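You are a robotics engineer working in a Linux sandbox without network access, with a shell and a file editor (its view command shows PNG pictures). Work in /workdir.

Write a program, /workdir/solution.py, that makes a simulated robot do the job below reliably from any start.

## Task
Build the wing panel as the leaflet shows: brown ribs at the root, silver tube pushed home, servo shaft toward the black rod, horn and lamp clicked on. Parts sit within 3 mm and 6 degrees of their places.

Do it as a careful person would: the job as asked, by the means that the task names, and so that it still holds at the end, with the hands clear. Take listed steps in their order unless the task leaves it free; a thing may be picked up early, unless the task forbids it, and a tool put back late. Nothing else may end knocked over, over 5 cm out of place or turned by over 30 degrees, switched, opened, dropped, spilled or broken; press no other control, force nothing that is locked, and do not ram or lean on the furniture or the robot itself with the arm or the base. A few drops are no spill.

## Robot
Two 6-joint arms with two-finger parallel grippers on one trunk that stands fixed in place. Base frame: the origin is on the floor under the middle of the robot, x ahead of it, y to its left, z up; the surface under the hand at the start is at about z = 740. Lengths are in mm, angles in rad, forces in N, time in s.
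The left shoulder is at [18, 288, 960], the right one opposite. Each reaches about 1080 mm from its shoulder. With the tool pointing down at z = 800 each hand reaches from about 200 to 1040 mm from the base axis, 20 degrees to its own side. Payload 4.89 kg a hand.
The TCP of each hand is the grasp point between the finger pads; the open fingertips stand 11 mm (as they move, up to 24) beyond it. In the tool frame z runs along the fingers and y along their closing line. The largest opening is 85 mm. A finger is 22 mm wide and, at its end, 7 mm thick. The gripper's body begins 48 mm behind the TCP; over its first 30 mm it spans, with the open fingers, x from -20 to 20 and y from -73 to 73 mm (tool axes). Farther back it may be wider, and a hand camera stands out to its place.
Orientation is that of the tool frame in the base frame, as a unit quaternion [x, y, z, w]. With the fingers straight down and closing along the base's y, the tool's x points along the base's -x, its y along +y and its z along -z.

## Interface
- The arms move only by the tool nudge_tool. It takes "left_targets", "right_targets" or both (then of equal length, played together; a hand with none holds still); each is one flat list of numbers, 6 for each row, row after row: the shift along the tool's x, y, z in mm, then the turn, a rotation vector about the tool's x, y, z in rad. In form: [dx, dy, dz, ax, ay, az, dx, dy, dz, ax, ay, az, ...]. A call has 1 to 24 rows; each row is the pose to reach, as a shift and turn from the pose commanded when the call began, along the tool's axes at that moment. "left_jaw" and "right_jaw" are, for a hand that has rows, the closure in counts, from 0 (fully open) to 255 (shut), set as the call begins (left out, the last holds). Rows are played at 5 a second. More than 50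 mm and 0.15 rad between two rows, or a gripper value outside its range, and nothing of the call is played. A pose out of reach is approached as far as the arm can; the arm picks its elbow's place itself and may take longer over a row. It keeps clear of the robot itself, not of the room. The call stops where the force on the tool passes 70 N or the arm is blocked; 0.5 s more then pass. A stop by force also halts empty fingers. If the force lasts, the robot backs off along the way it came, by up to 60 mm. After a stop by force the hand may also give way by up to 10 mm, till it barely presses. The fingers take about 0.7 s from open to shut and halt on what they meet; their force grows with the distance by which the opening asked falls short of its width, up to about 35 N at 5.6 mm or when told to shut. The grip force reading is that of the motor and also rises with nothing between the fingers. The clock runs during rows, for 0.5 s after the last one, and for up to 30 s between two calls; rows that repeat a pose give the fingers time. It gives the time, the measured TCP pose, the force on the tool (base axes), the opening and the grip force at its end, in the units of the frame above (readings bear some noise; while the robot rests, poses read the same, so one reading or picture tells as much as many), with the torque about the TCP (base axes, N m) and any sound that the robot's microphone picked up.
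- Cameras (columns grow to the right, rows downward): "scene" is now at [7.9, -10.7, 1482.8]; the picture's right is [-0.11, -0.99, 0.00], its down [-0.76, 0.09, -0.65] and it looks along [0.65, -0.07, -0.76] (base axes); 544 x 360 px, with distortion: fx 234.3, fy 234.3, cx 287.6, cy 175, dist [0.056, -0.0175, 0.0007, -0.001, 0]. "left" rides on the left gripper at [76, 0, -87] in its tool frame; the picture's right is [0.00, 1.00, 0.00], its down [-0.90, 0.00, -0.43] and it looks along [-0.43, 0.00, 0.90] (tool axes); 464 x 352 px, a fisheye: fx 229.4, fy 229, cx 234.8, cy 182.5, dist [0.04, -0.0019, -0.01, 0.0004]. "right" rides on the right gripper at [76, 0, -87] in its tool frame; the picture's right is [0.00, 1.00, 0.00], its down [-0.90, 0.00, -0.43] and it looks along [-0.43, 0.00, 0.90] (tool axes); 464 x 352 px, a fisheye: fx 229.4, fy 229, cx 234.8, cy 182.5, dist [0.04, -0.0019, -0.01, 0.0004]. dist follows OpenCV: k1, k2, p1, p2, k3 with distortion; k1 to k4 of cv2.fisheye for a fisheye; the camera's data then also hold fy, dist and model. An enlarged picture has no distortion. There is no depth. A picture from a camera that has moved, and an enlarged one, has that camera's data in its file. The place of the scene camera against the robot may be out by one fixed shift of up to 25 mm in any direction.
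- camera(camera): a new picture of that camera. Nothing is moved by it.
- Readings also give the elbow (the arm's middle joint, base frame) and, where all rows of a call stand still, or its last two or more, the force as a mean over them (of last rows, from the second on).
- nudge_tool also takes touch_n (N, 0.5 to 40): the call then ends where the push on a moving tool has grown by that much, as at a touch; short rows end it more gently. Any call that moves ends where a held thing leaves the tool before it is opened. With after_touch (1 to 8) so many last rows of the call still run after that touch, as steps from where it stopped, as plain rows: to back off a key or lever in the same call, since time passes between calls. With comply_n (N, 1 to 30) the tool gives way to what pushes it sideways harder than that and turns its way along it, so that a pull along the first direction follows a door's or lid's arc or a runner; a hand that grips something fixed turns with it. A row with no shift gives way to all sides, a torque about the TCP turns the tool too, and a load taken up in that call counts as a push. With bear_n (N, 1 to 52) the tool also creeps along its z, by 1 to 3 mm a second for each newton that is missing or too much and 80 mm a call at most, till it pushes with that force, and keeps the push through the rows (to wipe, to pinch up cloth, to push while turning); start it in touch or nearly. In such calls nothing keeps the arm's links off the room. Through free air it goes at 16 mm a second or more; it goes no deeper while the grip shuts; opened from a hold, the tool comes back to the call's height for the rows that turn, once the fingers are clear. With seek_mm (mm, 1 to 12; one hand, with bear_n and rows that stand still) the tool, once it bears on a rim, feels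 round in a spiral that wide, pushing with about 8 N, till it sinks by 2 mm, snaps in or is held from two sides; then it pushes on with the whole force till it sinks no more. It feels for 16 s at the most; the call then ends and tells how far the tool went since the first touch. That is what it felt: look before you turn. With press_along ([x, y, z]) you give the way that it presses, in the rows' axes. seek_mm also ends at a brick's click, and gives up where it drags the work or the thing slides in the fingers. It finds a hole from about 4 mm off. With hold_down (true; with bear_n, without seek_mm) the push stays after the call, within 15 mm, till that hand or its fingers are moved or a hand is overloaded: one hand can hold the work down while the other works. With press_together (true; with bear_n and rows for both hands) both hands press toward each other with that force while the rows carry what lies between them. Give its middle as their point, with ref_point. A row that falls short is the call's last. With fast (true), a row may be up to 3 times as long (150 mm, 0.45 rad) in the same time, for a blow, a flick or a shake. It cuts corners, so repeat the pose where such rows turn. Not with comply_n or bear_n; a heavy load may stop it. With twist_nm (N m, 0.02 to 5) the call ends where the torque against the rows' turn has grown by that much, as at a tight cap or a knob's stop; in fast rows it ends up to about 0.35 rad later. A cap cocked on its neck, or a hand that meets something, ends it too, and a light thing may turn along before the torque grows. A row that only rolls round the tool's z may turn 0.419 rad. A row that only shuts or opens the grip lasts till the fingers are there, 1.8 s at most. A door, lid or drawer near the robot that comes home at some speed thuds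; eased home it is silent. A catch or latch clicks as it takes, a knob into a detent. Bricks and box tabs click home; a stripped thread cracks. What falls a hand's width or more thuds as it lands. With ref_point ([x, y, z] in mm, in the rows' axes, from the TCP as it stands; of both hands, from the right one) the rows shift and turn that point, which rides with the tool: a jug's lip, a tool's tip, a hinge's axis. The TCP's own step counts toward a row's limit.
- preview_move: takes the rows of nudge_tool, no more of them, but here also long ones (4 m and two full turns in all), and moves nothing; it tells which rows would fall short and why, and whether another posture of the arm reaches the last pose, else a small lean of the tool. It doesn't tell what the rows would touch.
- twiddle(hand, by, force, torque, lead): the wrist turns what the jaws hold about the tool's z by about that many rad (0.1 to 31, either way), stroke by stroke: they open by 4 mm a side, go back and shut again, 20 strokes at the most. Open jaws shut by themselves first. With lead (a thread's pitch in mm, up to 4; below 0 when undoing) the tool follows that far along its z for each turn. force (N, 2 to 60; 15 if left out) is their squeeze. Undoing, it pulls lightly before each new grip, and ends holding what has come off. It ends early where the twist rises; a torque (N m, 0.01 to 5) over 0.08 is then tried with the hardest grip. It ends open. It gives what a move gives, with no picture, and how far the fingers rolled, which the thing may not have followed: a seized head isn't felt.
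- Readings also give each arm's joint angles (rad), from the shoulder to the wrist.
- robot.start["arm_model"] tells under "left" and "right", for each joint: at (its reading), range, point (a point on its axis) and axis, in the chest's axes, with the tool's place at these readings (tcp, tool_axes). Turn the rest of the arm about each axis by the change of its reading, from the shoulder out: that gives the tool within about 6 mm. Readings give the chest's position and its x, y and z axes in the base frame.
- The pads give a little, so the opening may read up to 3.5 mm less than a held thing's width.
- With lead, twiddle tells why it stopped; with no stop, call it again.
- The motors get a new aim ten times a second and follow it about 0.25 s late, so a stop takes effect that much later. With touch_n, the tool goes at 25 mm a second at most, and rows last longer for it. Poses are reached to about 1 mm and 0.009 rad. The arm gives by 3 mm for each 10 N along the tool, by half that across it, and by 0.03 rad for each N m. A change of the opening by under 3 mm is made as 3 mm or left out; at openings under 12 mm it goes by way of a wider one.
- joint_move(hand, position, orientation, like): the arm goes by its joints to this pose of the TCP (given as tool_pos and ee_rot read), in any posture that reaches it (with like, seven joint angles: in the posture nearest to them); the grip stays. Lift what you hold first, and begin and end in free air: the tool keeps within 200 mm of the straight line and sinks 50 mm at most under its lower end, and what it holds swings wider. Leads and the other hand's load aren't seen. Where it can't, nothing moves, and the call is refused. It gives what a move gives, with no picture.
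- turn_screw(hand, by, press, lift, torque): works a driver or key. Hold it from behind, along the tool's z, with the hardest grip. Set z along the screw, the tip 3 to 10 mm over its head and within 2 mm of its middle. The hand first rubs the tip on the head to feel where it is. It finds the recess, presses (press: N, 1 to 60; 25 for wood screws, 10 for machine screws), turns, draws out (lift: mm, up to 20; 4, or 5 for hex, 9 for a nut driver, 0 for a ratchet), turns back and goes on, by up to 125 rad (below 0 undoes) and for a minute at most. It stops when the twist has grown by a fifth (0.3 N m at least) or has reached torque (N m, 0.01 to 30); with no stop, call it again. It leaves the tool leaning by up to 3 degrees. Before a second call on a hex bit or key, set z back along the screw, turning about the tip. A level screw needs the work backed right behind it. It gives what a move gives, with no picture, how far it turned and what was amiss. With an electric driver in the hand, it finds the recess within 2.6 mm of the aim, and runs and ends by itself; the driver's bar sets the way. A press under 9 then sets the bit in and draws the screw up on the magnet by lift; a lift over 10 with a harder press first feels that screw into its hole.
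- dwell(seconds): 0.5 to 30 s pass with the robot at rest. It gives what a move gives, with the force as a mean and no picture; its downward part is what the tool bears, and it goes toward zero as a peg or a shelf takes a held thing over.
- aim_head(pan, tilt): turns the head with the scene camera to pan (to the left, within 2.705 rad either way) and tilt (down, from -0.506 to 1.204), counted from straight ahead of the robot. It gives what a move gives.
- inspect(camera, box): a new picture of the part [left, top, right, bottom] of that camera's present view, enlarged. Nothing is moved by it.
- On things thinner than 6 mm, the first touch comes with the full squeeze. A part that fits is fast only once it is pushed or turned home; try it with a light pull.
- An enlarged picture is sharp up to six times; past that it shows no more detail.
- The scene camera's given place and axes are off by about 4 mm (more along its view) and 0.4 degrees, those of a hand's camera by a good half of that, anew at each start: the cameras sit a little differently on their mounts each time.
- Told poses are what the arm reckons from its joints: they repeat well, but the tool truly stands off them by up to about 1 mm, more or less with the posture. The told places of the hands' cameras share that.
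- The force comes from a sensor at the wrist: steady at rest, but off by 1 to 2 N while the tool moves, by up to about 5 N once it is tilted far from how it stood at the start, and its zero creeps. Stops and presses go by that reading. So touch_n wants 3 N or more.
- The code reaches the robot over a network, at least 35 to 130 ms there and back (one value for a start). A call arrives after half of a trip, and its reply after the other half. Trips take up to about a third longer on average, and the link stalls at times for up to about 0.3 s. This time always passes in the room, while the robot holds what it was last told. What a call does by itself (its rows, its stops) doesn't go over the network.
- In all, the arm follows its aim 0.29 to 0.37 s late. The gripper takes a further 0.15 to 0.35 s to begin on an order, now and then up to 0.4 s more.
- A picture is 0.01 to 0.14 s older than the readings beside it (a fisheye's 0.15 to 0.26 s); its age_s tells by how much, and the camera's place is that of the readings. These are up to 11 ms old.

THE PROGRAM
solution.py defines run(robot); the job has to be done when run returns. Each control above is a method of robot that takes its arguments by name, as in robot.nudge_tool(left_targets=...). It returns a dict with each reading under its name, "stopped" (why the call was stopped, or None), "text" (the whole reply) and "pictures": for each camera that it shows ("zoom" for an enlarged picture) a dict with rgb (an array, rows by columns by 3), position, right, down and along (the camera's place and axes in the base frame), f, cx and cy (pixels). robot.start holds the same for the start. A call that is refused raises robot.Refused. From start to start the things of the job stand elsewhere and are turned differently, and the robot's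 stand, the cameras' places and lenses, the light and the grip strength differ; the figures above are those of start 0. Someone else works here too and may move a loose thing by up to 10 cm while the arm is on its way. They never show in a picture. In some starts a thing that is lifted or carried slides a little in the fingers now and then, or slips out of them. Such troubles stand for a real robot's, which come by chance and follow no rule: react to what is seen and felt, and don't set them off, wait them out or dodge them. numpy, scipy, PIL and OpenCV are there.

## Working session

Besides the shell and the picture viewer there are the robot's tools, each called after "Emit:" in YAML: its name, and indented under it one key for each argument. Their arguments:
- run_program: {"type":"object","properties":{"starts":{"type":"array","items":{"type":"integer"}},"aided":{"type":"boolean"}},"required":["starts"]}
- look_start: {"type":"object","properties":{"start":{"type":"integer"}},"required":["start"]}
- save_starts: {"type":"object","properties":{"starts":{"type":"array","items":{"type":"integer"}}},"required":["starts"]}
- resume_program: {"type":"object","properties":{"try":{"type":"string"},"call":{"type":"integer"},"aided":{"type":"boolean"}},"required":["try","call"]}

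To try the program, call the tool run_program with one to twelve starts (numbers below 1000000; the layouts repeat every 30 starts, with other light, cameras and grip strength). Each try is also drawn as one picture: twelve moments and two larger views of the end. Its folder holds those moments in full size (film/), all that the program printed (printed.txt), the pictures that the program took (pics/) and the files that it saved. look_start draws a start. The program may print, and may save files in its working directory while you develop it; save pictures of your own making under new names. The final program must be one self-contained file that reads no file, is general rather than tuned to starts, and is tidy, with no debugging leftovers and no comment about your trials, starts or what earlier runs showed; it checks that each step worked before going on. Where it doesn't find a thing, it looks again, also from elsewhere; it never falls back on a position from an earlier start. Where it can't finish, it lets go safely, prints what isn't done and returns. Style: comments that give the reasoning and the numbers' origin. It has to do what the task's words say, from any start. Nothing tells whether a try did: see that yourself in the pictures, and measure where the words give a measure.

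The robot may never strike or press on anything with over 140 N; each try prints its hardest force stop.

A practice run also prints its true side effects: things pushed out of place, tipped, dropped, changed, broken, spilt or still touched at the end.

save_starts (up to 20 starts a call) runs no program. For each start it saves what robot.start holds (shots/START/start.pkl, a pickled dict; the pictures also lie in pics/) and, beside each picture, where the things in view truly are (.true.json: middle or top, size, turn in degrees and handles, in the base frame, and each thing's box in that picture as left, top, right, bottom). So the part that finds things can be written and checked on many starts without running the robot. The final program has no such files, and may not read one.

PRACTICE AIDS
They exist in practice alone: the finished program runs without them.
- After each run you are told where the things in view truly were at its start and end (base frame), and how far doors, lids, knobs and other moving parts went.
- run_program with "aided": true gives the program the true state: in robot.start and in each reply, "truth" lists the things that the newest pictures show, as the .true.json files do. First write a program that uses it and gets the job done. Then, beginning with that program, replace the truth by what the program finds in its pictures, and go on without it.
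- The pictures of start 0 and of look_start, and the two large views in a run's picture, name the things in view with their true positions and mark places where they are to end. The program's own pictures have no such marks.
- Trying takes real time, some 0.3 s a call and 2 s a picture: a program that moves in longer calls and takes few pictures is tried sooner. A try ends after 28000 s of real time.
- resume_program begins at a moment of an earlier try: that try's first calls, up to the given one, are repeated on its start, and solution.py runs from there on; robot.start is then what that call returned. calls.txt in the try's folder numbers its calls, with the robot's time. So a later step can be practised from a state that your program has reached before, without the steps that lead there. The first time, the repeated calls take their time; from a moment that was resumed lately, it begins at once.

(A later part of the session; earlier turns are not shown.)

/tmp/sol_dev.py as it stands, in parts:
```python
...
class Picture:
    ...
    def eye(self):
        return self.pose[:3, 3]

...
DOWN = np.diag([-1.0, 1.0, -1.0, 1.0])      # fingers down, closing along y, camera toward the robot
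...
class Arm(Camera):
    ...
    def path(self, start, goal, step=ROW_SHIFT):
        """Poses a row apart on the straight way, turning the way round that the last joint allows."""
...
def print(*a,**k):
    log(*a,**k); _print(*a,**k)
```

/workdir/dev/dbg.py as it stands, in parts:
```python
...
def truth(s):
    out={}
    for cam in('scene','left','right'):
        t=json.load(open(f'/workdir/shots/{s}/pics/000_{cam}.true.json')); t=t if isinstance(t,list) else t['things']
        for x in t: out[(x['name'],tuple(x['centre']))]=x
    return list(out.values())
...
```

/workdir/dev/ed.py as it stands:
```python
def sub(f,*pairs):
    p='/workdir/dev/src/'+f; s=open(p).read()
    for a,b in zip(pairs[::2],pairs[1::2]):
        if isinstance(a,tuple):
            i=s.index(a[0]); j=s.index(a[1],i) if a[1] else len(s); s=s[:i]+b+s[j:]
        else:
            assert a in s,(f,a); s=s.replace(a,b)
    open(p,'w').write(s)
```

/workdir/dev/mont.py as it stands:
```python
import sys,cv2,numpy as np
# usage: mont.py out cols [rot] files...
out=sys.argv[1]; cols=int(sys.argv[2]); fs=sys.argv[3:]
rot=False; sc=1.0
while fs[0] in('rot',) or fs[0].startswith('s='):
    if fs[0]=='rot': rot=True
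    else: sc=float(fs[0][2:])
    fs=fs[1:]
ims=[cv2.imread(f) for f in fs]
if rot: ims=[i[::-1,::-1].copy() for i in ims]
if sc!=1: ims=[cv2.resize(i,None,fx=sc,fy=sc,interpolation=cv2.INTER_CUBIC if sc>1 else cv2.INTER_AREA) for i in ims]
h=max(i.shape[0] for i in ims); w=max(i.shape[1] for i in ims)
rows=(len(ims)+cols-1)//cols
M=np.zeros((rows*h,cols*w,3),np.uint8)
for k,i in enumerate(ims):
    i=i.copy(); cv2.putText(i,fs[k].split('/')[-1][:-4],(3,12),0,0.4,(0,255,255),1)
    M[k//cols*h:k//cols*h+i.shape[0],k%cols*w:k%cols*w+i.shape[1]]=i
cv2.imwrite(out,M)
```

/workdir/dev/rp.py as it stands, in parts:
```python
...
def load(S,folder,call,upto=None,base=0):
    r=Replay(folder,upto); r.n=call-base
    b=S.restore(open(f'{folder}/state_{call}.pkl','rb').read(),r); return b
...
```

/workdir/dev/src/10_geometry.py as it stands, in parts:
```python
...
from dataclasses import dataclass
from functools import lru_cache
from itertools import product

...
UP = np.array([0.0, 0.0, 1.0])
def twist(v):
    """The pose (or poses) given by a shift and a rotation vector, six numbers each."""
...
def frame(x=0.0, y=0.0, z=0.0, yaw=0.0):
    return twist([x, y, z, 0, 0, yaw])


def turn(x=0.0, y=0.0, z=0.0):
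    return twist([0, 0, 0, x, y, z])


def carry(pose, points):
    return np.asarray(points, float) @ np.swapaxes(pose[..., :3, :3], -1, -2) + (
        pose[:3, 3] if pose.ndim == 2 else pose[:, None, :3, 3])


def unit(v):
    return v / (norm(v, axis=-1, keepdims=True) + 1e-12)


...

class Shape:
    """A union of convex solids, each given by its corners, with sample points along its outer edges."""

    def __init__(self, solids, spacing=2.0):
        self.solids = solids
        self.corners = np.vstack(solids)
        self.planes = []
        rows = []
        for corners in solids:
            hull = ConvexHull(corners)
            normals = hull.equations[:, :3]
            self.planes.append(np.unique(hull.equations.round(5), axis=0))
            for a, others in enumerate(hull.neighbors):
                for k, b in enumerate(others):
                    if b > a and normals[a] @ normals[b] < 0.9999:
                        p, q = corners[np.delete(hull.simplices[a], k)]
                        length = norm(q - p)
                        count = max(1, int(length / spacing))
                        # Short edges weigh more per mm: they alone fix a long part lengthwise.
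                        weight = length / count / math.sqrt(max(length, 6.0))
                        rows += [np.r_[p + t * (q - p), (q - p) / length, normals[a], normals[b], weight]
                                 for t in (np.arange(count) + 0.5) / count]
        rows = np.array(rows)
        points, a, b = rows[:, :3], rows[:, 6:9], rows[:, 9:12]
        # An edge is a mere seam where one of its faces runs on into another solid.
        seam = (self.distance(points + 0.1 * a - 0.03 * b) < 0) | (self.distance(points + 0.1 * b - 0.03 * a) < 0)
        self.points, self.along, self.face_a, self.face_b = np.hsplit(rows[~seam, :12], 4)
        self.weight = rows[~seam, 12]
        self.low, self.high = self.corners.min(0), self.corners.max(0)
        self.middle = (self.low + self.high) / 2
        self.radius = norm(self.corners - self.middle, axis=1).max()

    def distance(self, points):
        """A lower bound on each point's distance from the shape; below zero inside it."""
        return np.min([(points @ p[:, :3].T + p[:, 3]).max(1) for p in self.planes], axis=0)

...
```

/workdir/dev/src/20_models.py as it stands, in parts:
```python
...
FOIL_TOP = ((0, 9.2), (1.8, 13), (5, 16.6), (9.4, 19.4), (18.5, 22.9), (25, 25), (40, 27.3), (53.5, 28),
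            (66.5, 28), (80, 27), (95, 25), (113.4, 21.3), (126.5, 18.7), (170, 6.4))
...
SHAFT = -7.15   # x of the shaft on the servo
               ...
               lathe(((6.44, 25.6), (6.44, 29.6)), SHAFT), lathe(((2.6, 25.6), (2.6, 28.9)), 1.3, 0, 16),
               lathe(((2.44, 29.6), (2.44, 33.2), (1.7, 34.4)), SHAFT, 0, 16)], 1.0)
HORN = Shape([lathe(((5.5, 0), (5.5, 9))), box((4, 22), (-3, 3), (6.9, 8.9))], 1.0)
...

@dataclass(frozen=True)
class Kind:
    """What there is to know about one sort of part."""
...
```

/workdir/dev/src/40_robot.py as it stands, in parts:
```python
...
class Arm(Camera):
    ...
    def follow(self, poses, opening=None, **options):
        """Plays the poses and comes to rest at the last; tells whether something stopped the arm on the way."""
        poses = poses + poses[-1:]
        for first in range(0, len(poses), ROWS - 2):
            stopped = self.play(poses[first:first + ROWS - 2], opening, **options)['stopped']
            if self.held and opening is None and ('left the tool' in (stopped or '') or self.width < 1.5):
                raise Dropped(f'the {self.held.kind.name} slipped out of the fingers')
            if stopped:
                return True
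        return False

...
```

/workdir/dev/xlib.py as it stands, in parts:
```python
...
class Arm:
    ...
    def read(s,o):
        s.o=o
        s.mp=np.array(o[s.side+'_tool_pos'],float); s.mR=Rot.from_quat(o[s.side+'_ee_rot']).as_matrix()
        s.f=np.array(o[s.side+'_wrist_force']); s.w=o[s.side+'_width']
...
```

View /tmp/m.png

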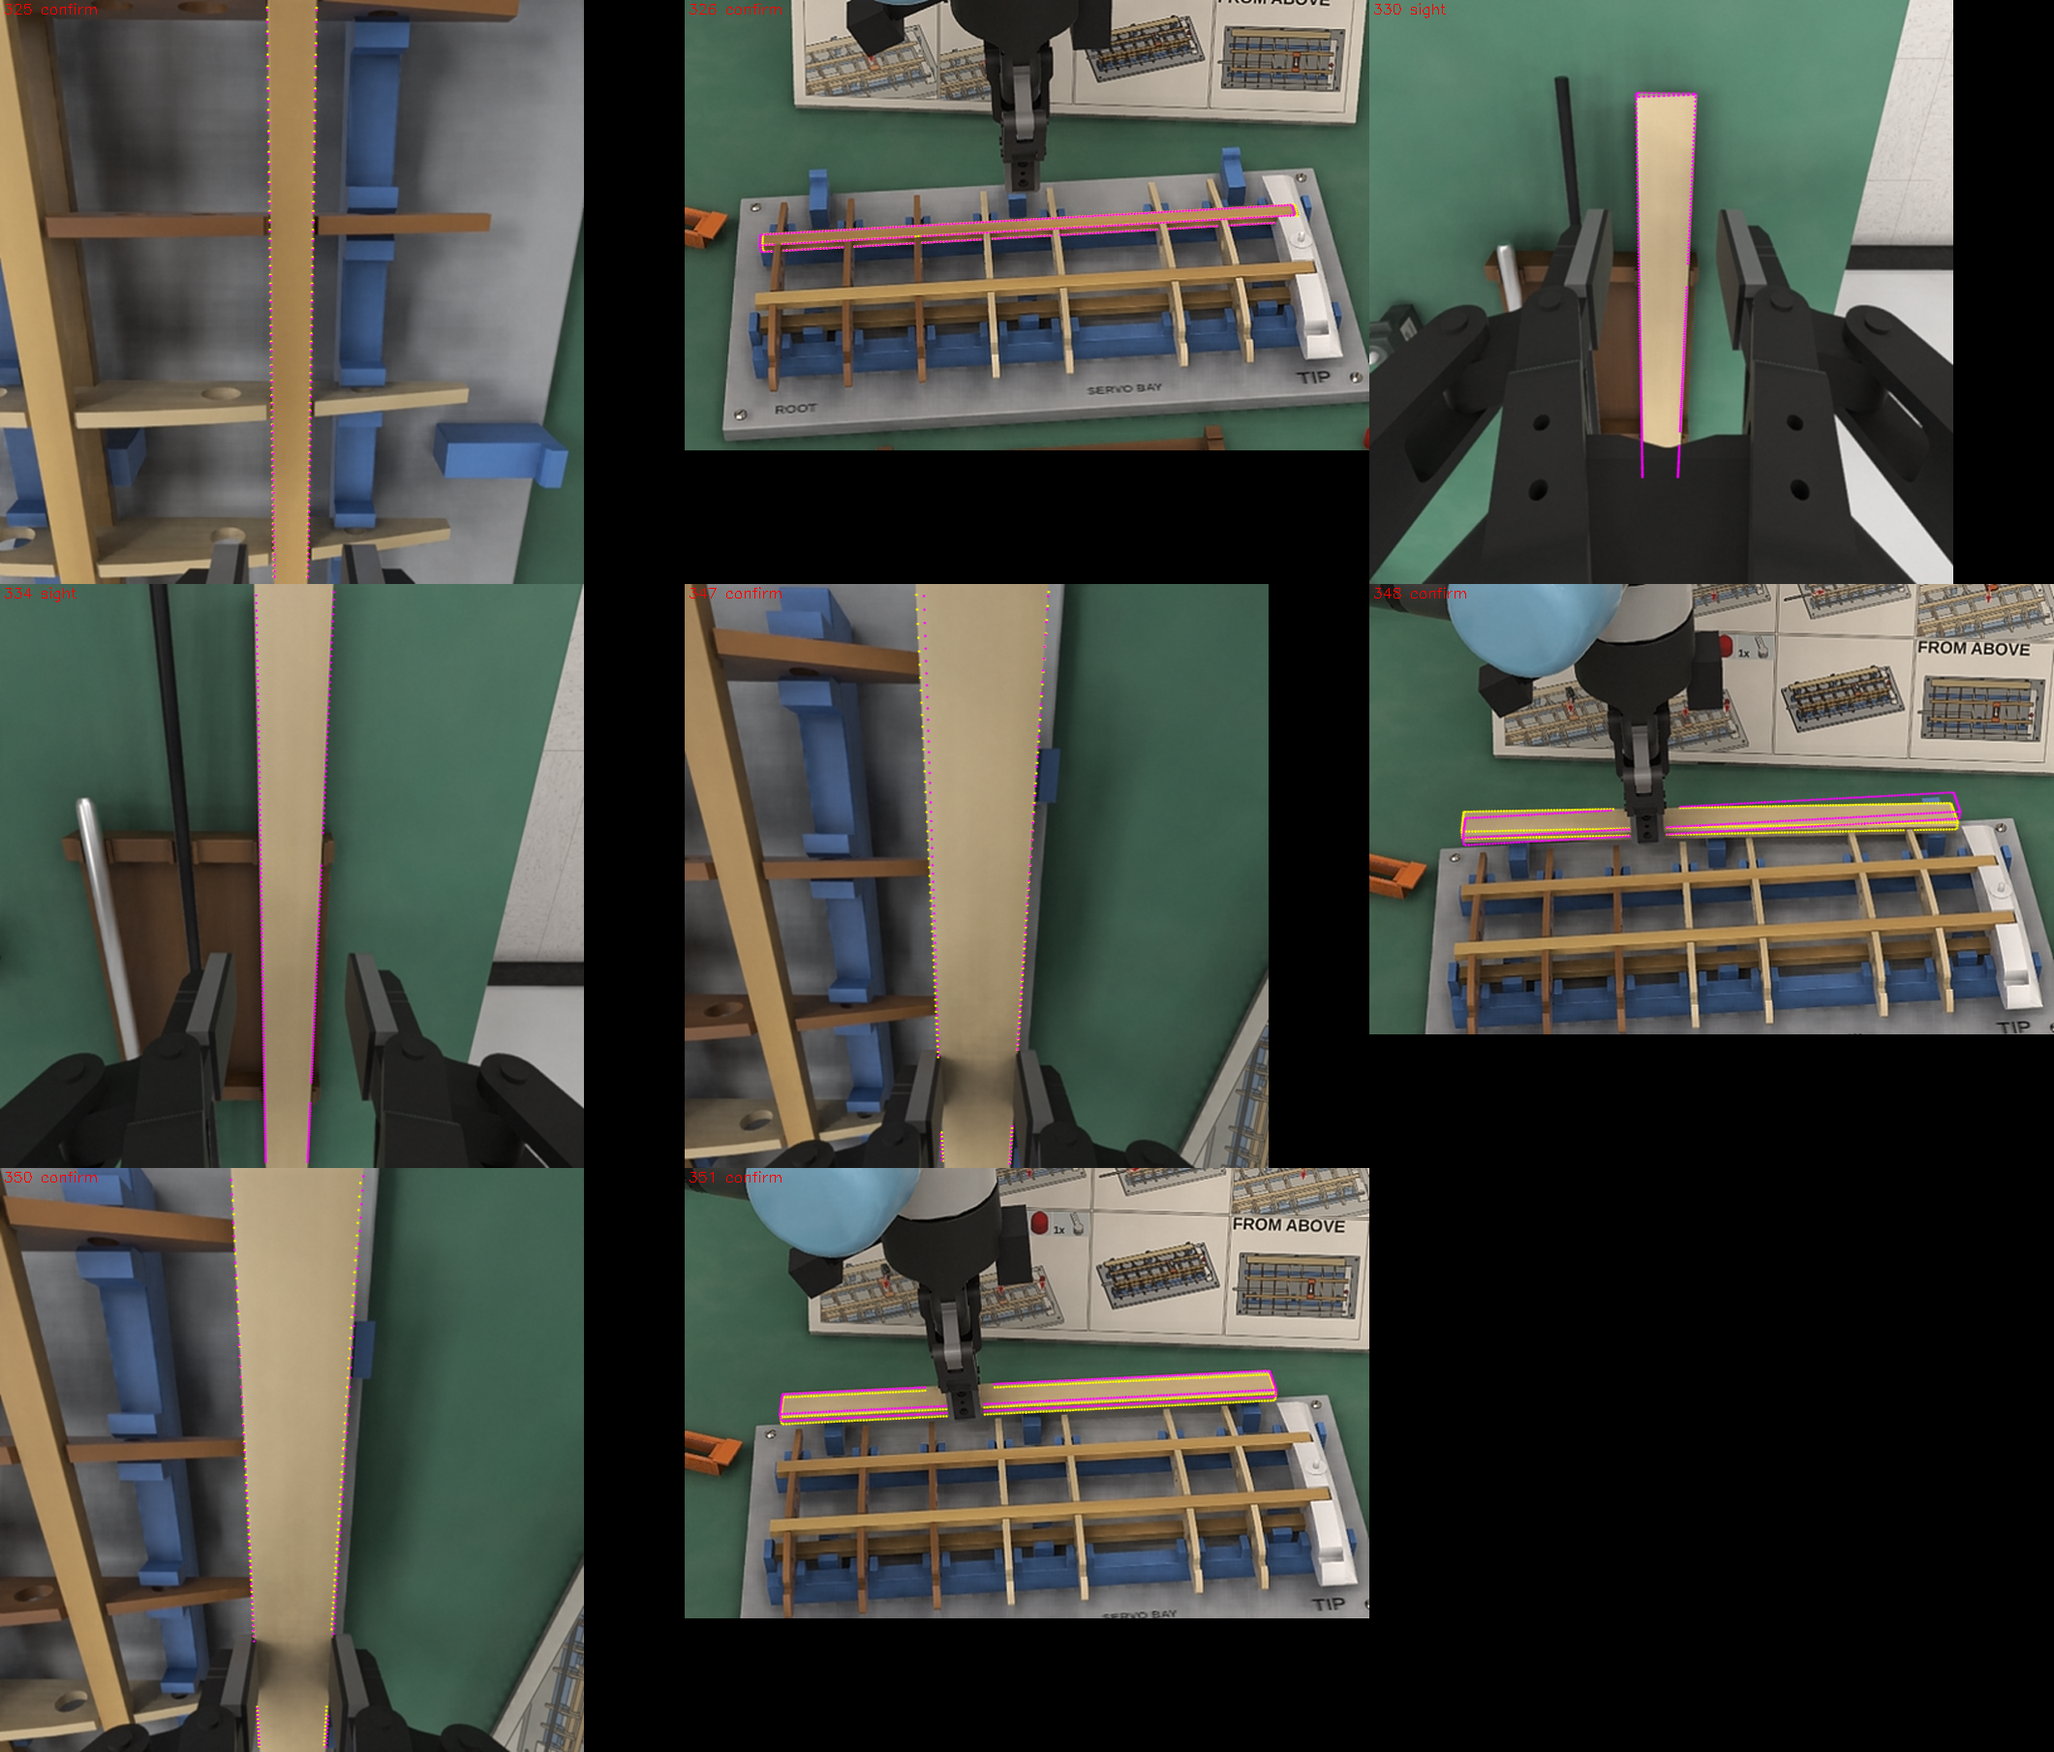

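```bash
cd /workdir; for d in runs/01[0-9]_* runs/020_*; do f=$d/log.txt; [ -f $f ] || f=$d/printed.txt; echo "$d carries=$(grep -c 'closed' $f) $(grep -h 'slipped' $f | sed 's/ out of the fingers//' | tr '\n' ';' | cut -c1-150)"; done; python - <<'E'
import pickle
s=pickle.load(open('/workdir/shots/0/start.pkl','rb'))
m=s['arm_model']['left']
for k,v in m.items(): print(k,v)
E
for s in 4 5; do grep -A12 "DROP" runs/020_start$s/log.txt | cut -c1-150 | head -14; done
```

```text
runs/010_start0 carries=0 
runs/010_start10 carries=0 
runs/010_start14 carries=0 
runs/010_start17 carries=0 
runs/010_start18 carries=0 
runs/010_start6 carries=0 
runs/011_start12 carries=0 
runs/012_start0 carries=0 
runs/012_start12 carries=0 
runs/013_start0 carries=0 
runs/013_start12 carries=0 
runs/014_start6 carries=12 
runs/015_start0 carries=8 
runs/015_start6 carries=4 the brown rib slipped;
runs/016_start0 carries=0 
runs/017_start0 carries=0 
runs/018_start0 carries=21 rib 1: the brown rib slipped;rib 1: the brown rib slipped;
runs/018_start6 carries=20 
runs/019_start0 carries=18 
runs/019_start12 carries=8 the balsa rib slipped;
runs/020_start1 carries=21 
runs/020_start2 carries=17 
runs/020_start3 carries=18 
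runs/020_start4 carries=5 rib 4: the balsa rib slipped;
runs/020_start5 carries=11 rib 5: the balsa rib slipped;
runs/020_start8 carries=8 
at [0.30561, 0.15586, 0.0, 1.59069, 1.74725, 1.57062, 0.30578]
range [[-2.96706, 2.96706], [-1.65806, 1.95477], [0.0, 0.0], [0.03491, 2.86234], [-1.15192, 4.76475], [-2.96706, 2.96706], [-3.05433, 3.05433]]
point [[60.0, 420.0, 0.0], [18.5, 288.4, 0.0], [18.5, 288.4, 0.0], [120.8, 393.5, 419.8], [488.9, 277.3, 351.3], [450.7, 156.2, 351.3], [546.1, 126.1, 251.3]]
axis [[0.0, 0.0, -1.0], [0.3009, 0.9537, 0.0], [0.0, 0.0, 0.0], [0.3009, 0.9537, 0.0], [-0.3009, -0.9537, 0.0], [0.9537, -0.3009, 0.0007], [-0.0006, 0.0004, 1.0]]
slides [False, False, False, False, False, False, False]
tcp [546.2, 126.0, 109.3]
tool_axes [[-1.0, -0.0001, -0.0006], [-0.0001, 1.0, -0.0004], [0.0006, -0.0004, -1.0]]
   DROP at [-111.83  196.99   45.65   -0.55   -0.17    9.19] call 167 t 211.9
     ways [0.52, 0.16]
   sight [ 3.89 11.71 -0.    0.01 -0.    0.12] 0.22
   guesses [(0.45, array([ 104., -382.,   -0.])), (0.24, array([ 161., -360.,   -0.])), (0.37, array([  71., -390.,    0.])), (0.39, array([  90., -38
     ways [0.68, 0.38]
   sight [-4.46 -7.11 -0.01 -0.04 -0.01  7.68] 0.38
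   plan right [-8.  0. 10.] lean 0.0 roll 0.25 -0.48
rib 4: the fingers met something on their way to the balsa rib
     ways [0.68, 0.35]
   sight [ 5.88 -0.89  0.01 -0.02 -0.04  0.81] 0.38
   plan right [-8.  0. 10.] lean 0.0 roll 0.26 -0.48
rib 4: the fingers met something on their way to the balsa rib
     ways [0.66, 0.35]
   DROP at [ 98.46 258.16  45.86   0.15   0.2  -19.32] call 182 t 257.3
     ways [0.34, 0.04]
   sight [10.7   7.91 -0.01  0.01  0.01  1.61] 0.04
   guesses [(0.4, array([  34., -399.,    0.])), (0.39, array([  34., -398.,   -0.])), (0.13, array([-115., -167.,    0.])), (0.39, array([  28., -398
     ways [0.66, 0.37]
   sight [-0.67  5.71  0.01  0.07  0.03  1.  ] 0.36
   plan right [ 0.  0. 10.] lean 0.0 roll -0.09 2.63
   closed 0.0 miss [ 0.35 -0.15  0.02 -0.07 -0.18  0.18] force [-0.6, -0.2, 0.3]
rib 5: the fingers did not close on the balsa rib
     ways [0.69, 0.37]
   sight [-0.56  0.53  0.    0.01  0.01  0.02] 0.39
   plan right [-8.  0. 10.] lean 0.0 roll -0.09 2.63
   closed 0.0 miss [ 0.08 -0.11 -0.08 -0.09 -0.17  0.2 ] force [-0.7, -0.8, 0.9]
```

```bash
cd /workdir; python - <<'E'
import sys; sys.path.insert(0,'dev')
from dbg import *
names={}
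for s in range(20):
    try:
        for t in truth(s): names[t['name']]=names.get(t['name'],0)+1
    except Exception as e: pass
print(names)
import pickle
b=open('runs/020_start4/printed.txt').read(); print(b[-300:])
E
ls runs/*/cases.pkl; ls runs/020_start4/pics | head -5; python dev/mont.py /tmp/m.png 2 s=1.0 runs/020_start4/film/1[01]*.png runs/020_start5/film/1[01]*.png
```

```text
{'spruce spar': 60, 'plywood rib': 60, 'balsa rib': 80, 'white wing tip': 20, 'carbon rod': 20, 'aluminium joiner tube': 20, 'trailing edge strip': 20, 'servo mount': 20, 'aileron servo': 20}
 to the balsa rib
rib 4: the fingers met something on their way to the balsa rib
rib 4: the fingers met something on their way to the balsa rib
rib 4: the fingers met something on their way to the balsa rib
rib 4: the fingers met something on their way to the balsa rib
the rib 4 could not be fitted

runs/019_start0/cases.pkl
runs/019_start12/cases.pkl
runs/020_start1/cases.pkl
runs/020_start2/cases.pkl
runs/020_start3/cases.pkl
runs/020_start4/cases.pkl
runs/020_start5/cases.pkl
runs/020_start8/cases.pkl
000_left.json
000_left.png
000_right.json
000_right.png
000_scene.json
```

View /tmp/m.png

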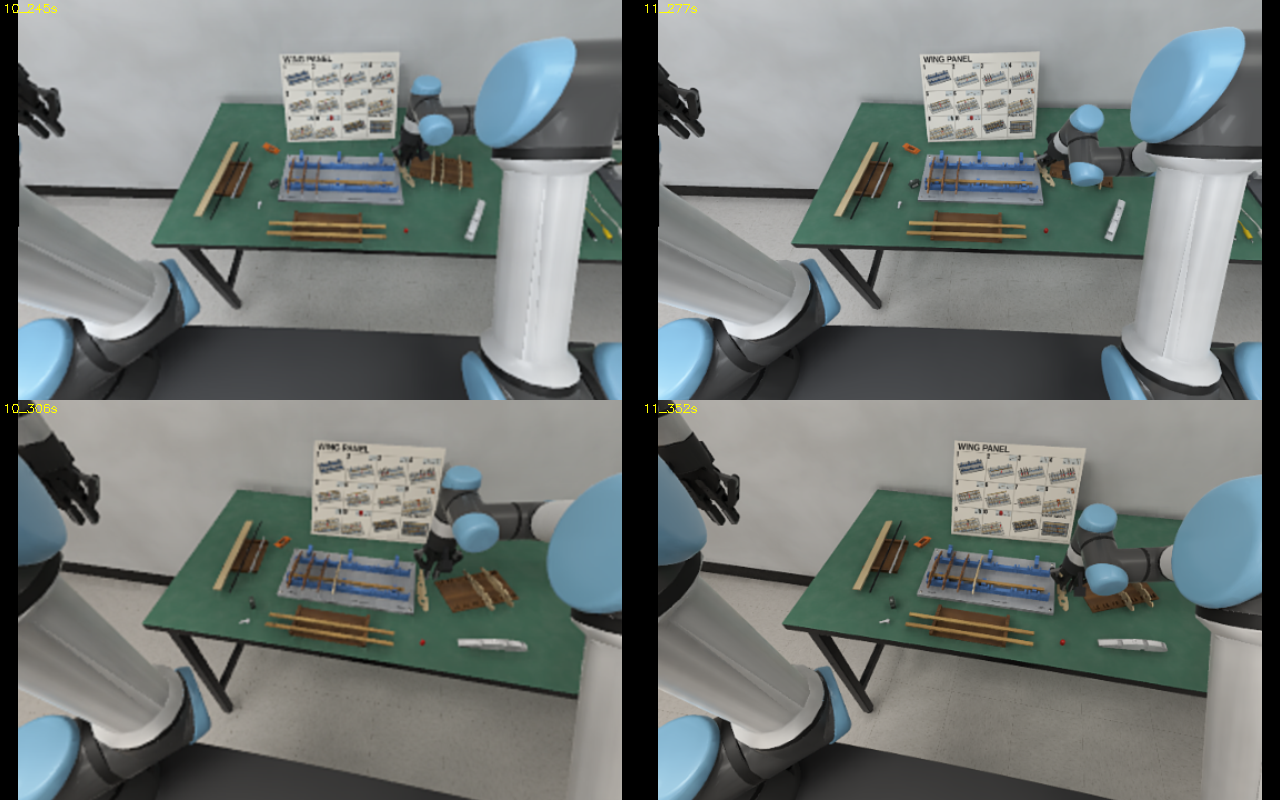

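```bash
cd /workdir; cp -r dev/src dev/src_v2; cat > /tmp/e.py <<'E'
import sys; sys.path.insert(0,'/workdir/dev')
from ed import sub
sub('10_geometry.py',
"from functools import lru_cache\nfrom itertools import product","from functools import cached_property, lru_cache\nfrom itertools import islice, product",
"def unit(v):",'''def shifted(pose, way):
    return frame(*way) @ pose


def raised(pose, height):
    return frame(z=height) @ pose


def turned(pose, pivot, rotation):
    """The pose after a turn, given as a rotation vector, about a fixed point."""
    return twist([*pivot, *rotation]) @ frame(*-pivot) @ pose


def swing(start, end):
    """The rotation vector that takes one direction to another by the shortest way."""
    axis = np.cross(start, end)
    return unit(axis) * math.atan2(norm(axis), start @ end)


def tilt(pose):
    """How far the pose's z is from upright."""
    return math.acos(np.clip(pose[2, 2], -1, 1))


def unit(v):''',
('class Shape:','        self.planes = []'),'''class Shape:
    """A union of convex solids, each given by its corners, with sample points along its outer edges.

    A white spot is a point that shows white whatever the colour of the rest."""

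    def __init__(self, solids, spacing=2.0, white_spot=None):
        self.solids, self.white_spot = solids, white_spot
        self.corners = np.vstack(solids)
''',
"    def distance(self, points):",'''    @cached_property
    def skin(self):
        """Points strewn evenly over the surface, and their normals, each as long as the area that it stands for."""
        hulls = [ConvexHull(corners) for corners in self.solids]
        triangles = np.vstack([hull.points[hull.simplices] for hull in hulls])
        areas = norm(np.cross(*(triangles[:, k] - triangles[:, 0] for k in (1, 2))), axis=1) / 2
        count = 360
        drawn = np.searchsorted(np.cumsum(areas), (np.arange(count) + 0.5) / count * areas.sum())
        points = np.einsum('nk,nkd->nd', np.random.default_rng(0).dirichlet((1, 1, 1), count), triangles[drawn])
        normals = np.vstack([hull.equations[:, :3] for hull in hulls])[drawn]
        outer = self.distance(points + 0.05 * normals) > 0
        return points[outer], normals[outer] * areas.sum() / count

    def settle(self, pose):
        """The pose in which the shape comes to rest on the table: it tips onto the facet that is under its weight."""
        volumes = [ConvexHull(corners).volume for corners in self.solids]
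        weight = np.average([(corners.min(0) + corners.max(0)) / 2 for corners in self.solids], 0, volumes)
        facets = ConvexHull(self.corners).equations
        for _ in range(12):
            depths = -(facets @ (*weight, 1)) / np.maximum(facets[:, :3] @ -pose[2, :3], 1e-6)
            pose = turned(pose, carry(pose, weight), swing(pose[:3, :3] @ facets[depths.argmin(), :3], -UP))
        return raised(pose, -self.lowest(pose))

    def lowest(self, pose):
        return carry(pose, self.corners)[:, 2].min()

    def distance(self, points):''')

sub('20_models.py',
"(1.7, 34.4)), SHAFT, 0, 16)], 1.0)","(1.7, 34.4)), SHAFT, 0, 16)], 1.0, (SHAFT, 0, 33))",
('@dataclass(frozen=True)\nclass Kind:',None),'''DOWN = np.diag([-1.0, 1.0, -1.0, 1.0])      # the tool with its fingers down, closing along y, its camera toward -x
FINGERTIP = 24.0                            # how far nearly shut fingers reach beyond the TCP
ACROSS, LENGTHWISE, EDGEWISE = np.eye(4), frame(yaw=math.pi / 2), turn(x=math.pi / 2)   # closing along y, x, z


@dataclass(frozen=True, eq=False)
class Grip:
    tool: np.ndarray    # the tool's pose in the part's frame
    width: float
    cost: float         # about 1 for each thing that makes it less sure


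def grips(closing, width, places, leans=(0, -0.2, 0.2, -0.4, 0.4), camera_sides=(0, math.pi)):
    """Grips round the places (x, z), the better ones first, with the tool leaning about the closing line.

    The place may lie more or less deep between the pads; close to the table, a leaning tool gets to it only with
    a corner of the pads."""
    found = []
    for (rank, (x, z)), lean, side, depth in product(enumerate(places), leans, camera_sides, (9, 6, 4, 2.7, 1.6)):
        for offset in (0, -6, 6, -9, 9) if abs(lean) % math.pi > 0.5 else (0,):
            tool = frame(x, 0, z) @ closing @ turn(y=lean) @ frame(yaw=side) @ DOWN @ frame(offset, 0, depth - FINGERTIP)
            cost = 0.3 * rank + 4 * abs(lean) * (abs(lean) < 0.5) + 4 / depth + 4 / (11 - abs(offset))
            found.append(Grip(tool, width, cost))
    return sorted(found, key=lambda grip: grip.cost)


@dataclass(frozen=True, eq=False)
class Kind:
    """What there is to know about one sort of part."""
    name: str
    shape: Shape
    colour: str
    shelf: float        # the height at which it is laid out
    grips: list         # those with which it can go into the wing
    rescues: list       # those that serve to set it right after a fall
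    likenesses: tuple = (np.eye(4),)    # turns after which it is the same part


def along(xs, z):
    return [(x, z) for x in xs]


FROM_EITHER_SIDE = (0, math.pi)
SLANTS = (-0.96, -0.79, -0.61, 0.61, 0.79, 0.96)    # a part turns over by a quarter as the tool swings through upright
END_FOR_END = (np.eye(4), frame(yaw=math.pi))
# Long parts are taken where the fingers later pass between ribs, saddles and rests; after a fall, anywhere.
GAPS, ANYWHERE = (6.5, 51.5, -51), (0, 30, -30, 65, -65, 100, -100, 135, -135)
FOIL_GRIPS = along((0, -8, 8, 25, -30, 40, -48), 19)
FOIL_EDGES = along((-25, -5, -45, 15, 45), 14)      # where top and bottom run nearly parallel


def foil_rescues(half):
    """Across top and bottom, a little way in from either face."""
    return sorted((Grip(frame(y=side * (half - 2) * -1) @ grip.tool, float(np.interp(x + 85, *zip(*FOIL_TOP))),
                        grip.cost + 0.3 * rank)
                   for rank, (x, _) in enumerate(FOIL_EDGES) for side, lean in ((1, 0), (-1, math.pi))
                   for grip in grips(EDGEWISE, 0, [(x, np.interp(x + 85, *zip(*FOIL_TOP)) / 2)], (lean,))),
                  key=lambda grip: grip.cost)
''')
E
echo
```

```text
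(no output)
```

```bash
cd /workdir; wc -l dev/src/*.py dev/*.py dev/build.sh; cat dev/build.sh; cat dev/src/10_geometry.py dev/src/20_models.py
```

```text
   133 dev/src/10_geometry.py
   134 dev/src/20_models.py
   267 dev/src/30_vision.py
   273 dev/src/40_robot.py
   241 dev/src/50_job.py
   329 dev/src/60_build.py
    22 dev/cases.py
    13 dev/changes.py
    79 dev/dbg.py
     8 dev/ed.py
    68 dev/hooks.py
    31 dev/m_jig.py
    27 dev/m_parts.py
    36 dev/m_parts2.py
    36 dev/m_parts3.py
    18 dev/mont.py
    34 dev/parfit.py
    25 dev/rp.py
   105 dev/v1.py
    92 dev/xlib.py
     9 dev/build.sh
  1980 total
#!/bin/bash
# build.sh [final | state-file]
cd /workdir
if [ "$1" = final ]; then cat dev/src/[0-9]*.py | grep -v '#DEV$' > solution.py; else cat dev/src/[0-9]*.py dev/hooks.py > solution.py
  if [ -n "$1" ]; then python -c "
import sys,zlib,base64,re
f=sys.argv[1]; print('_STATE=%r; _OFFSET[0]=%s'%(base64.b64encode(zlib.compress(open(f,'rb').read())).decode(),re.findall(r'state_(\d+)',f)[0]))" $1 >> solution.py; fi
fi
python -c "import ast;ast.parse(open('/workdir/solution.py').read())"
"""Builds the wing panel on its jig, in the order of the leaflet.

Every thing is a small model made of convex solids, whose edges are fitted to the cameras' pictures.
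Places are given in the jig's frame: the origin is on the table, under the crossing of the root rib and
the main spar; x runs to the trailing edge, y from tip to root, z up. Lengths are in mm, angles in rad.
"""
import math
from dataclasses import dataclass
from functools import lru_cache
from itertools import product

import cv2
import numpy as np
from numpy.linalg import inv, norm
from scipy.optimize import least_squares
from scipy.spatial import ConvexHull
from scipy.spatial.transform import Rotation

# ---------------------------------------------------------------------------------------------- geometry

UP = np.array([0.0, 0.0, 1.0])


def twist(v):
    """The pose (or poses) given by a shift and a rotation vector, six numbers each."""
    v = np.asarray(v, float)
    pose = np.zeros(v.shape[:-1] + (4, 4))
    pose[..., :3, :3] = Rotation.from_rotvec(v[..., 3:]).as_matrix()
    pose[..., :3, 3] = v[..., :3]
    pose[..., 3, 3] = 1
    return pose


def untwist(pose):
    return np.r_[pose[:3, 3], Rotation.from_matrix(pose[:3, :3]).as_rotvec()]


def frame(x=0.0, y=0.0, z=0.0, yaw=0.0):
    return twist([x, y, z, 0, 0, yaw])


def turn(x=0.0, y=0.0, z=0.0):
    return twist([0, 0, 0, x, y, z])


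def carry(pose, points):
    return np.asarray(points, float) @ np.swapaxes(pose[..., :3, :3], -1, -2) + (
        pose[:3, 3] if pose.ndim == 2 else pose[:, None, :3, 3])


def unit(v):
    return v / (norm(v, axis=-1, keepdims=True) + 1e-12)


def wrap(angle):
    return (angle + math.pi) % math.tau - math.pi


def box(xs, ys, zs):
    return np.array([(x, y, z) for x in xs for y in ys for z in zs], float)


def prism_x(outline, xs):
    return np.array([(x, y, z) for x in xs for y, z in outline], float)


def prism_y(outline, ys):
    return np.array([(x, y, z) for y in ys for x, z in outline], float)


def lathe(rings, x=0.0, y=0.0, sides=24):
    """A solid of revolution about an upright axis; rings are (radius, height)."""
    a = np.arange(sides) * math.tau / sides
    return np.vstack([np.c_[x + r * np.cos(a), y + r * np.sin(a), np.full(sides, z)] for r, z in rings])


class Shape:
    """A union of convex solids, each given by its corners, with sample points along its outer edges."""

    def __init__(self, solids, spacing=2.0):
        self.solids = solids
        self.corners = np.vstack(solids)
        self.planes = []
        rows = []
        for corners in solids:
            hull = ConvexHull(corners)
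            normals = hull.equations[:, :3]
            self.planes.append(np.unique(hull.equations.round(5), axis=0))
            for a, others in enumerate(hull.neighbors):
                for k, b in enumerate(others):
                    if b > a and normals[a] @ normals[b] < 0.9999:
                        p, q = corners[np.delete(hull.simplices[a], k)]
                        length = norm(q - p)
                        count = max(1, int(length / spacing))
                        # Short edges weigh more per mm: they alone fix a long part lengthwise.
                        weight = length / count / math.sqrt(max(length, 6.0))
                        rows += [np.r_[p + t * (q - p), (q - p) / length, normals[a], normals[b], weight]
                                 for t in (np.arange(count) + 0.5) / count]
        rows = np.array(rows)
        points, a, b = rows[:, :3], rows[:, 6:9], rows[:, 9:12]
        # An edge is a mere seam where one of its faces runs on into another solid.
        seam = (self.distance(points + 0.1 * a - 0.03 * b) < 0) | (self.distance(points + 0.1 * b - 0.03 * a) < 0)
        self.points, self.along, self.face_a, self.face_b = np.hsplit(rows[~seam, :12], 4)
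        self.weight = rows[~seam, 12]
        self.low, self.high = self.corners.min(0), self.corners.max(0)
        self.middle = (self.low + self.high) / 2
        self.radius = norm(self.corners - self.middle, axis=1).max()

    def distance(self, points):
        """A lower bound on each point's distance from the shape; below zero inside it."""
        return np.min([(points @ p[:, :3].T + p[:, 3]).max(1) for p in self.planes], axis=0)

    def gap(self, other, pose, enough):
        """The room between this shape and another one that has that pose in its frame, up to enough."""
        room = enough
        if norm(carry(pose, other.middle) - self.middle) < self.radius + other.radius + enough:
            for shape, points in ((self, carry(pose, other.points)), (other, carry(inv(pose), self.points))):
                points = points[((points > shape.low - room) & (points < shape.high + room)).all(1)]
                if len(points):
                    room = min(room, shape.distance(points).min())
        return room

    def hides(self, points, eye, margin):
        """Which points the shape, grown by the margin, hides from the eye."""
        hidden = np.zeros(len(points), bool)
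        for p in self.planes:
            near = points @ p[:, :3].T + p[:, 3] - margin
            far = p[:, :3] @ eye + p[:, 3] - margin
            cut = near / np.where(near == far, 1e-9, near - far)
            enter = np.where(near > 0, np.where(far > 0, 2, cut), 0).max(1)
            leave = np.where((near <= 0) & (far > 0), cut, 1).min(1)
            hidden |= enter < leave
        return hidden


# ------------------------------------------------------------------------------------------------ models
# All sizes were measured on close pictures of the kit; the places come from the leaflet's view from above.
# A part's frame has x along its length, y across it (the way the fingers close) and z up.

TABLE = 740.0                                   # height of the table in the base frame
SLOTS = (0, -45, -90, -135, -180, -250, -290)   # y of the rib slots, from the root
TIP_SLOT = -337
SADDLES = (-22, -158, -310)                     # y of the spar saddles and of the trailing edge's rests
BED = 30.0                                      # height of the combs, saddles and rests


def jig_solids():
    def post(middle, inner, outer, foot, top):
        side = math.copysign(1, inner)
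        return [(middle + inner, foot), (middle + outer, foot), (middle + outer, top),
                (middle + inner + 1.4 * side, top), (middle + inner, top - 2.6)]

    solids = [box((-66, 144), (-372, 35), (0, 11.1)), prism_x(post(0, 12, 18, 11.1, 37.3), (-8, 8))]
    for xs in ((-26, -14), (74, 86)):
        solids.append(box(xs, (-354.3, 16), (11.1, BED)))
        for side in (1, -1):
            solids += [prism_x(post(y, 2.3 * side, 8.4 * side, BED, 39.4), xs) for y in SLOTS]
            solids.append(prism_x(post(TIP_SLOT, 11.35 * side, 17.3 * side, BED, 39.4), xs))
    for y in SADDLES:
        ys = (y - 6, y + 6)
        solids += [box((-12, 12), ys, (11.1, BED)), box((108, 142), ys, (11.1, BED)),
                   prism_y(post(0, 135.3, 142, BED, 36.3), ys)]
        solids += [prism_y(post(0, 5.25 * side, 12 * side, BED, 36), ys) for side in (1, -1)]
    return solids


# The aerofoil of ribs and tip as (distance from the nose, height), and its notches as (from, to, floor).
FOIL_TOP = ((0, 9.2), (1.8, 13), (5, 16.6), (9.4, 19.4), (18.5, 22.9), (25, 25), (40, 27.3), (53.5, 28),
            (66.5, 28), (80, 27), (95, 25), (113.4, 21.3), (126.5, 18.7), (170, 6.4))
FOIL_BOTTOM = ((0, 9.2), (1.8, 5.7), (6, 3.2), (14, 1.2), (25, 0.3), (40, 0), (170, 0))
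NOTCHES = ((10.7, 17.3, 15.2), (54.7, 65.3, 22), (114.7, 125.3, 14.3))
CHAMFER = 1.2


def foil_slice(start, end, floor=None, roof=None):
    """The outline of the aerofoil between two distances from the nose, with x from mid-chord."""
    stops = sorted({start, end, *(c for c, _ in FOIL_TOP + FOIL_BOTTOM if start < c < end)})
    lower = [(c - 85, np.interp(c, *zip(*FOIL_BOTTOM)) if roof is None else roof) for c in stops]
    if floor is not None:
        return lower + [(start - 85, floor), (end - 85, floor)]
    inner = (start + CHAMFER * (start > 0), end - CHAMFER * (end < 170))
    tops = [*inner, *(c for c in stops if inner[0] < c < inner[1])]
    return (lower + [(c - 85, np.interp(c, *zip(*FOIL_TOP))) for c in tops]
            + [(c - 85, np.interp(c, *zip(*FOIL_TOP)) - 2) for c in (start, end) if 0 < c < 170])


def foil_solids(ys):
    bounds = [0, *(c for notch in NOTCHES for c in notch[:2]), 170]
    outlines = [foil_slice(start, end) for start, end in zip(bounds[::2], bounds[1::2])]
    # The main spar's notch has a twin from below, for the lower spar.
    outlines += [foil_slice(*notch, roof=6.2 if notch is NOTCHES[1] else None) for notch in NOTCHES]
    return [prism_y(outline, ys) for outline in outlines]


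def tip_solids():
    whole = np.array(foil_slice(0, 170))
    outer = np.vstack([prism_y(whole, (-3.2,)), prism_y(whole * (1, 0.86), (-11,))])
    return foil_solids((-3.2, 11)) + [outer, lathe(((7.3, 22), (7.3, 28.1)), -0.8, 2),
                                      lathe(((1.9, 28.1), (1.9, 32.5), (1.1, 34.2)), -0.8, 2, 12)]


def mount_solids():
    def wall(inner, outer, side):
        """In section, with the chamfer that leads the servo in."""
        return np.array([(inner, 0), (outer, 0), (outer, 12.4), (inner + 1.7, 12.4), (inner, 10.3)]) * (side, 1)

    solids = [box((-33, -21.1), (-11.6, 11.6), (12.4, 14.7)), box((24.4, 33), (-11.6, 11.6), (4.7, 7.1))]
    for side in (1, -1):
        solids += [box((19.4 * side, 24.4 * side), (-11.6, 11.6), (0, 12.4)),
                   prism_x(wall(7.2, 11.6, side), (-19.4, 19.4)), prism_y(wall(14.4, 19.4, side), (-7.2, 7.2))]
    return solids


SHAFT = -7.15   # x of the shaft on the servo
JIG = Shape(jig_solids(), 3.0)
COMBS = Shape(JIG.solids[1:], 3.0)   # the jig's blue parts
SPAR = Shape([box((-175, 175), (-5, 5), (0, 6))])
RIB = Shape(foil_solids((-2, 2)), 1.3)
TIP = Shape(tip_solids())
STRIP = Shape([prism_x(((-12.5, 0), (12.5, 0), (12.5, 2), (-12.5, 6.3)), (-168, 168))])
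ROD = Shape([lathe(((3, -175), (3, 175)))[:, (2, 0, 1)] + (0, 0, 3)], 3.0)
TUBE = Shape([lathe(((2.5, -92.5), (4, -89.2), (4, 89.2), (2.5, 92.5)))[:, (2, 0, 1)] + (0, 0, 4)])
MOUNT = Shape(mount_solids(), 1.5)
SERVO = Shape([box((-14, 14), (-6.65, 6.65), (0, 25.6)), box((-19.4, 19.4), (-6.65, 6.65), (18.6, 20.3)),
               lathe(((6.44, 25.6), (6.44, 29.6)), SHAFT), lathe(((2.6, 25.6), (2.6, 28.9)), 1.3, 0, 16),
               lathe(((2.44, 29.6), (2.44, 33.2), (1.7, 34.4)), SHAFT, 0, 16)], 1.0)
HORN = Shape([lathe(((5.5, 0), (5.5, 9))), box((4, 22), (-3, 3), (6.9, 8.9))], 1.0)
LAMP = Shape([lathe(((6.5, 0), (6.5, 10), (5.3, 12.5), (3.2, 15), (1, 16)))], 1.0)

# What the parts come in, and the leaflet, which leans back by 30 degrees from its foot at x = 0.
RACK = Shape([box((-57, 66), (-105, 105), (0, 5))], 3.0)
RACK_SLOTS = [frame(0, y, 5) for y in range(90, -91, -30)]
FULL_RACK = Shape(RACK.solids + [carry(slot, solid) for slot in RACK_SLOTS for solid in RIB.solids], 3.0)
SPAR_TRAY = Shape([box((-104, 104), (-50, 50), (0, 4))]
                  + [box((x - 4, x + 4), (-50, 50), (4, 18)) for x in (-100, 100)], 4.0)
LONG_TRAY = Shape([box((-74, 74), (-52, 60), (0, 4))]
                  + [box((x - 5, x + 5), (-52, 60), (4, 18)) for x in (-69, 69)], 4.0)
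TRAY_HEIGHT = 14.0
LEAFLET = Shape([prism_y(((0, 2), (150, 262), (200, 0), (3, 0)), (-212, 212))], 6.0)
LEAFLET_FOOT = Shape([box((0, 50), (-212, 212), (0, 2))], 6.0)


@dataclass(frozen=True)
class Kind:
    """What there is to know about one sort of part."""
    name: str
    shape: Shape
    colour: str
    width: float        # across the faces that the fingers take
    grips: tuple        # (x, z) of the fingertips' middle on the part, the better ones first
    turns: int = 1      # in how many ways, turned about z, it is the same part
    shelf: float = 0.0  # the height at which it is laid out


# The long parts are taken where the fingers later pass between ribs, saddles and rests; the tube by the end
# that stays outside the wing; the servo above the mount's rim.
SPRUCE_SPAR = Kind('spar', SPAR, 'spruce', 10, ((6.5, -1.5), (51.5, 2), (-51, 2)), 2, TRAY_HEIGHT)
BROWN_RIB = Kind('brown rib', RIB, 'brown', 4, ((0, 10), (-8, 10), (8, 10)), 1, 5.0)
BALSA_RIB = Kind('balsa rib', RIB, 'balsa', 4, BROWN_RIB.grips, 1, 5.0)
WING_TIP = Kind('wing tip', TIP, 'white', 22, ((0, 8), (-10, 8), (10, 8)))
EDGE_STRIP = Kind('trailing edge', STRIP, 'balsa', 25, ((-44.5, -2), (46, -2)), 1, TRAY_HEIGHT)
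CARBON_ROD = Kind('black rod', ROD, 'black', 6, ((6.5, -1), (51.5, -1), (-51, -1)), 2, TRAY_HEIGHT)
SILVER_TUBE = Kind('silver tube', TUBE, 'silver', 8, ((90, 1), (-90, 1)), 2, TRAY_HEIGHT)
SERVO_MOUNT = Kind('servo mount', MOUNT, 'orange', 23.2, ((0, 3), (-8, 3), (8, 3)))
AILERON_SERVO = Kind('servo', SERVO, 'grey', 13.3, ((-3, 21.5), (-7, 21.5), (3, 21.5)))
SERVO_HORN = Kind('horn', HORN, 'white', 11, ((0, 1.8), (4, 1.8), (-4, 1.8), (7, 1.8), (-7, 1.8)))
RED_LAMP = Kind('lamp', LAMP, 'red', 13, ((0, 2), (5, 2), (-5, 2)), 12)
```

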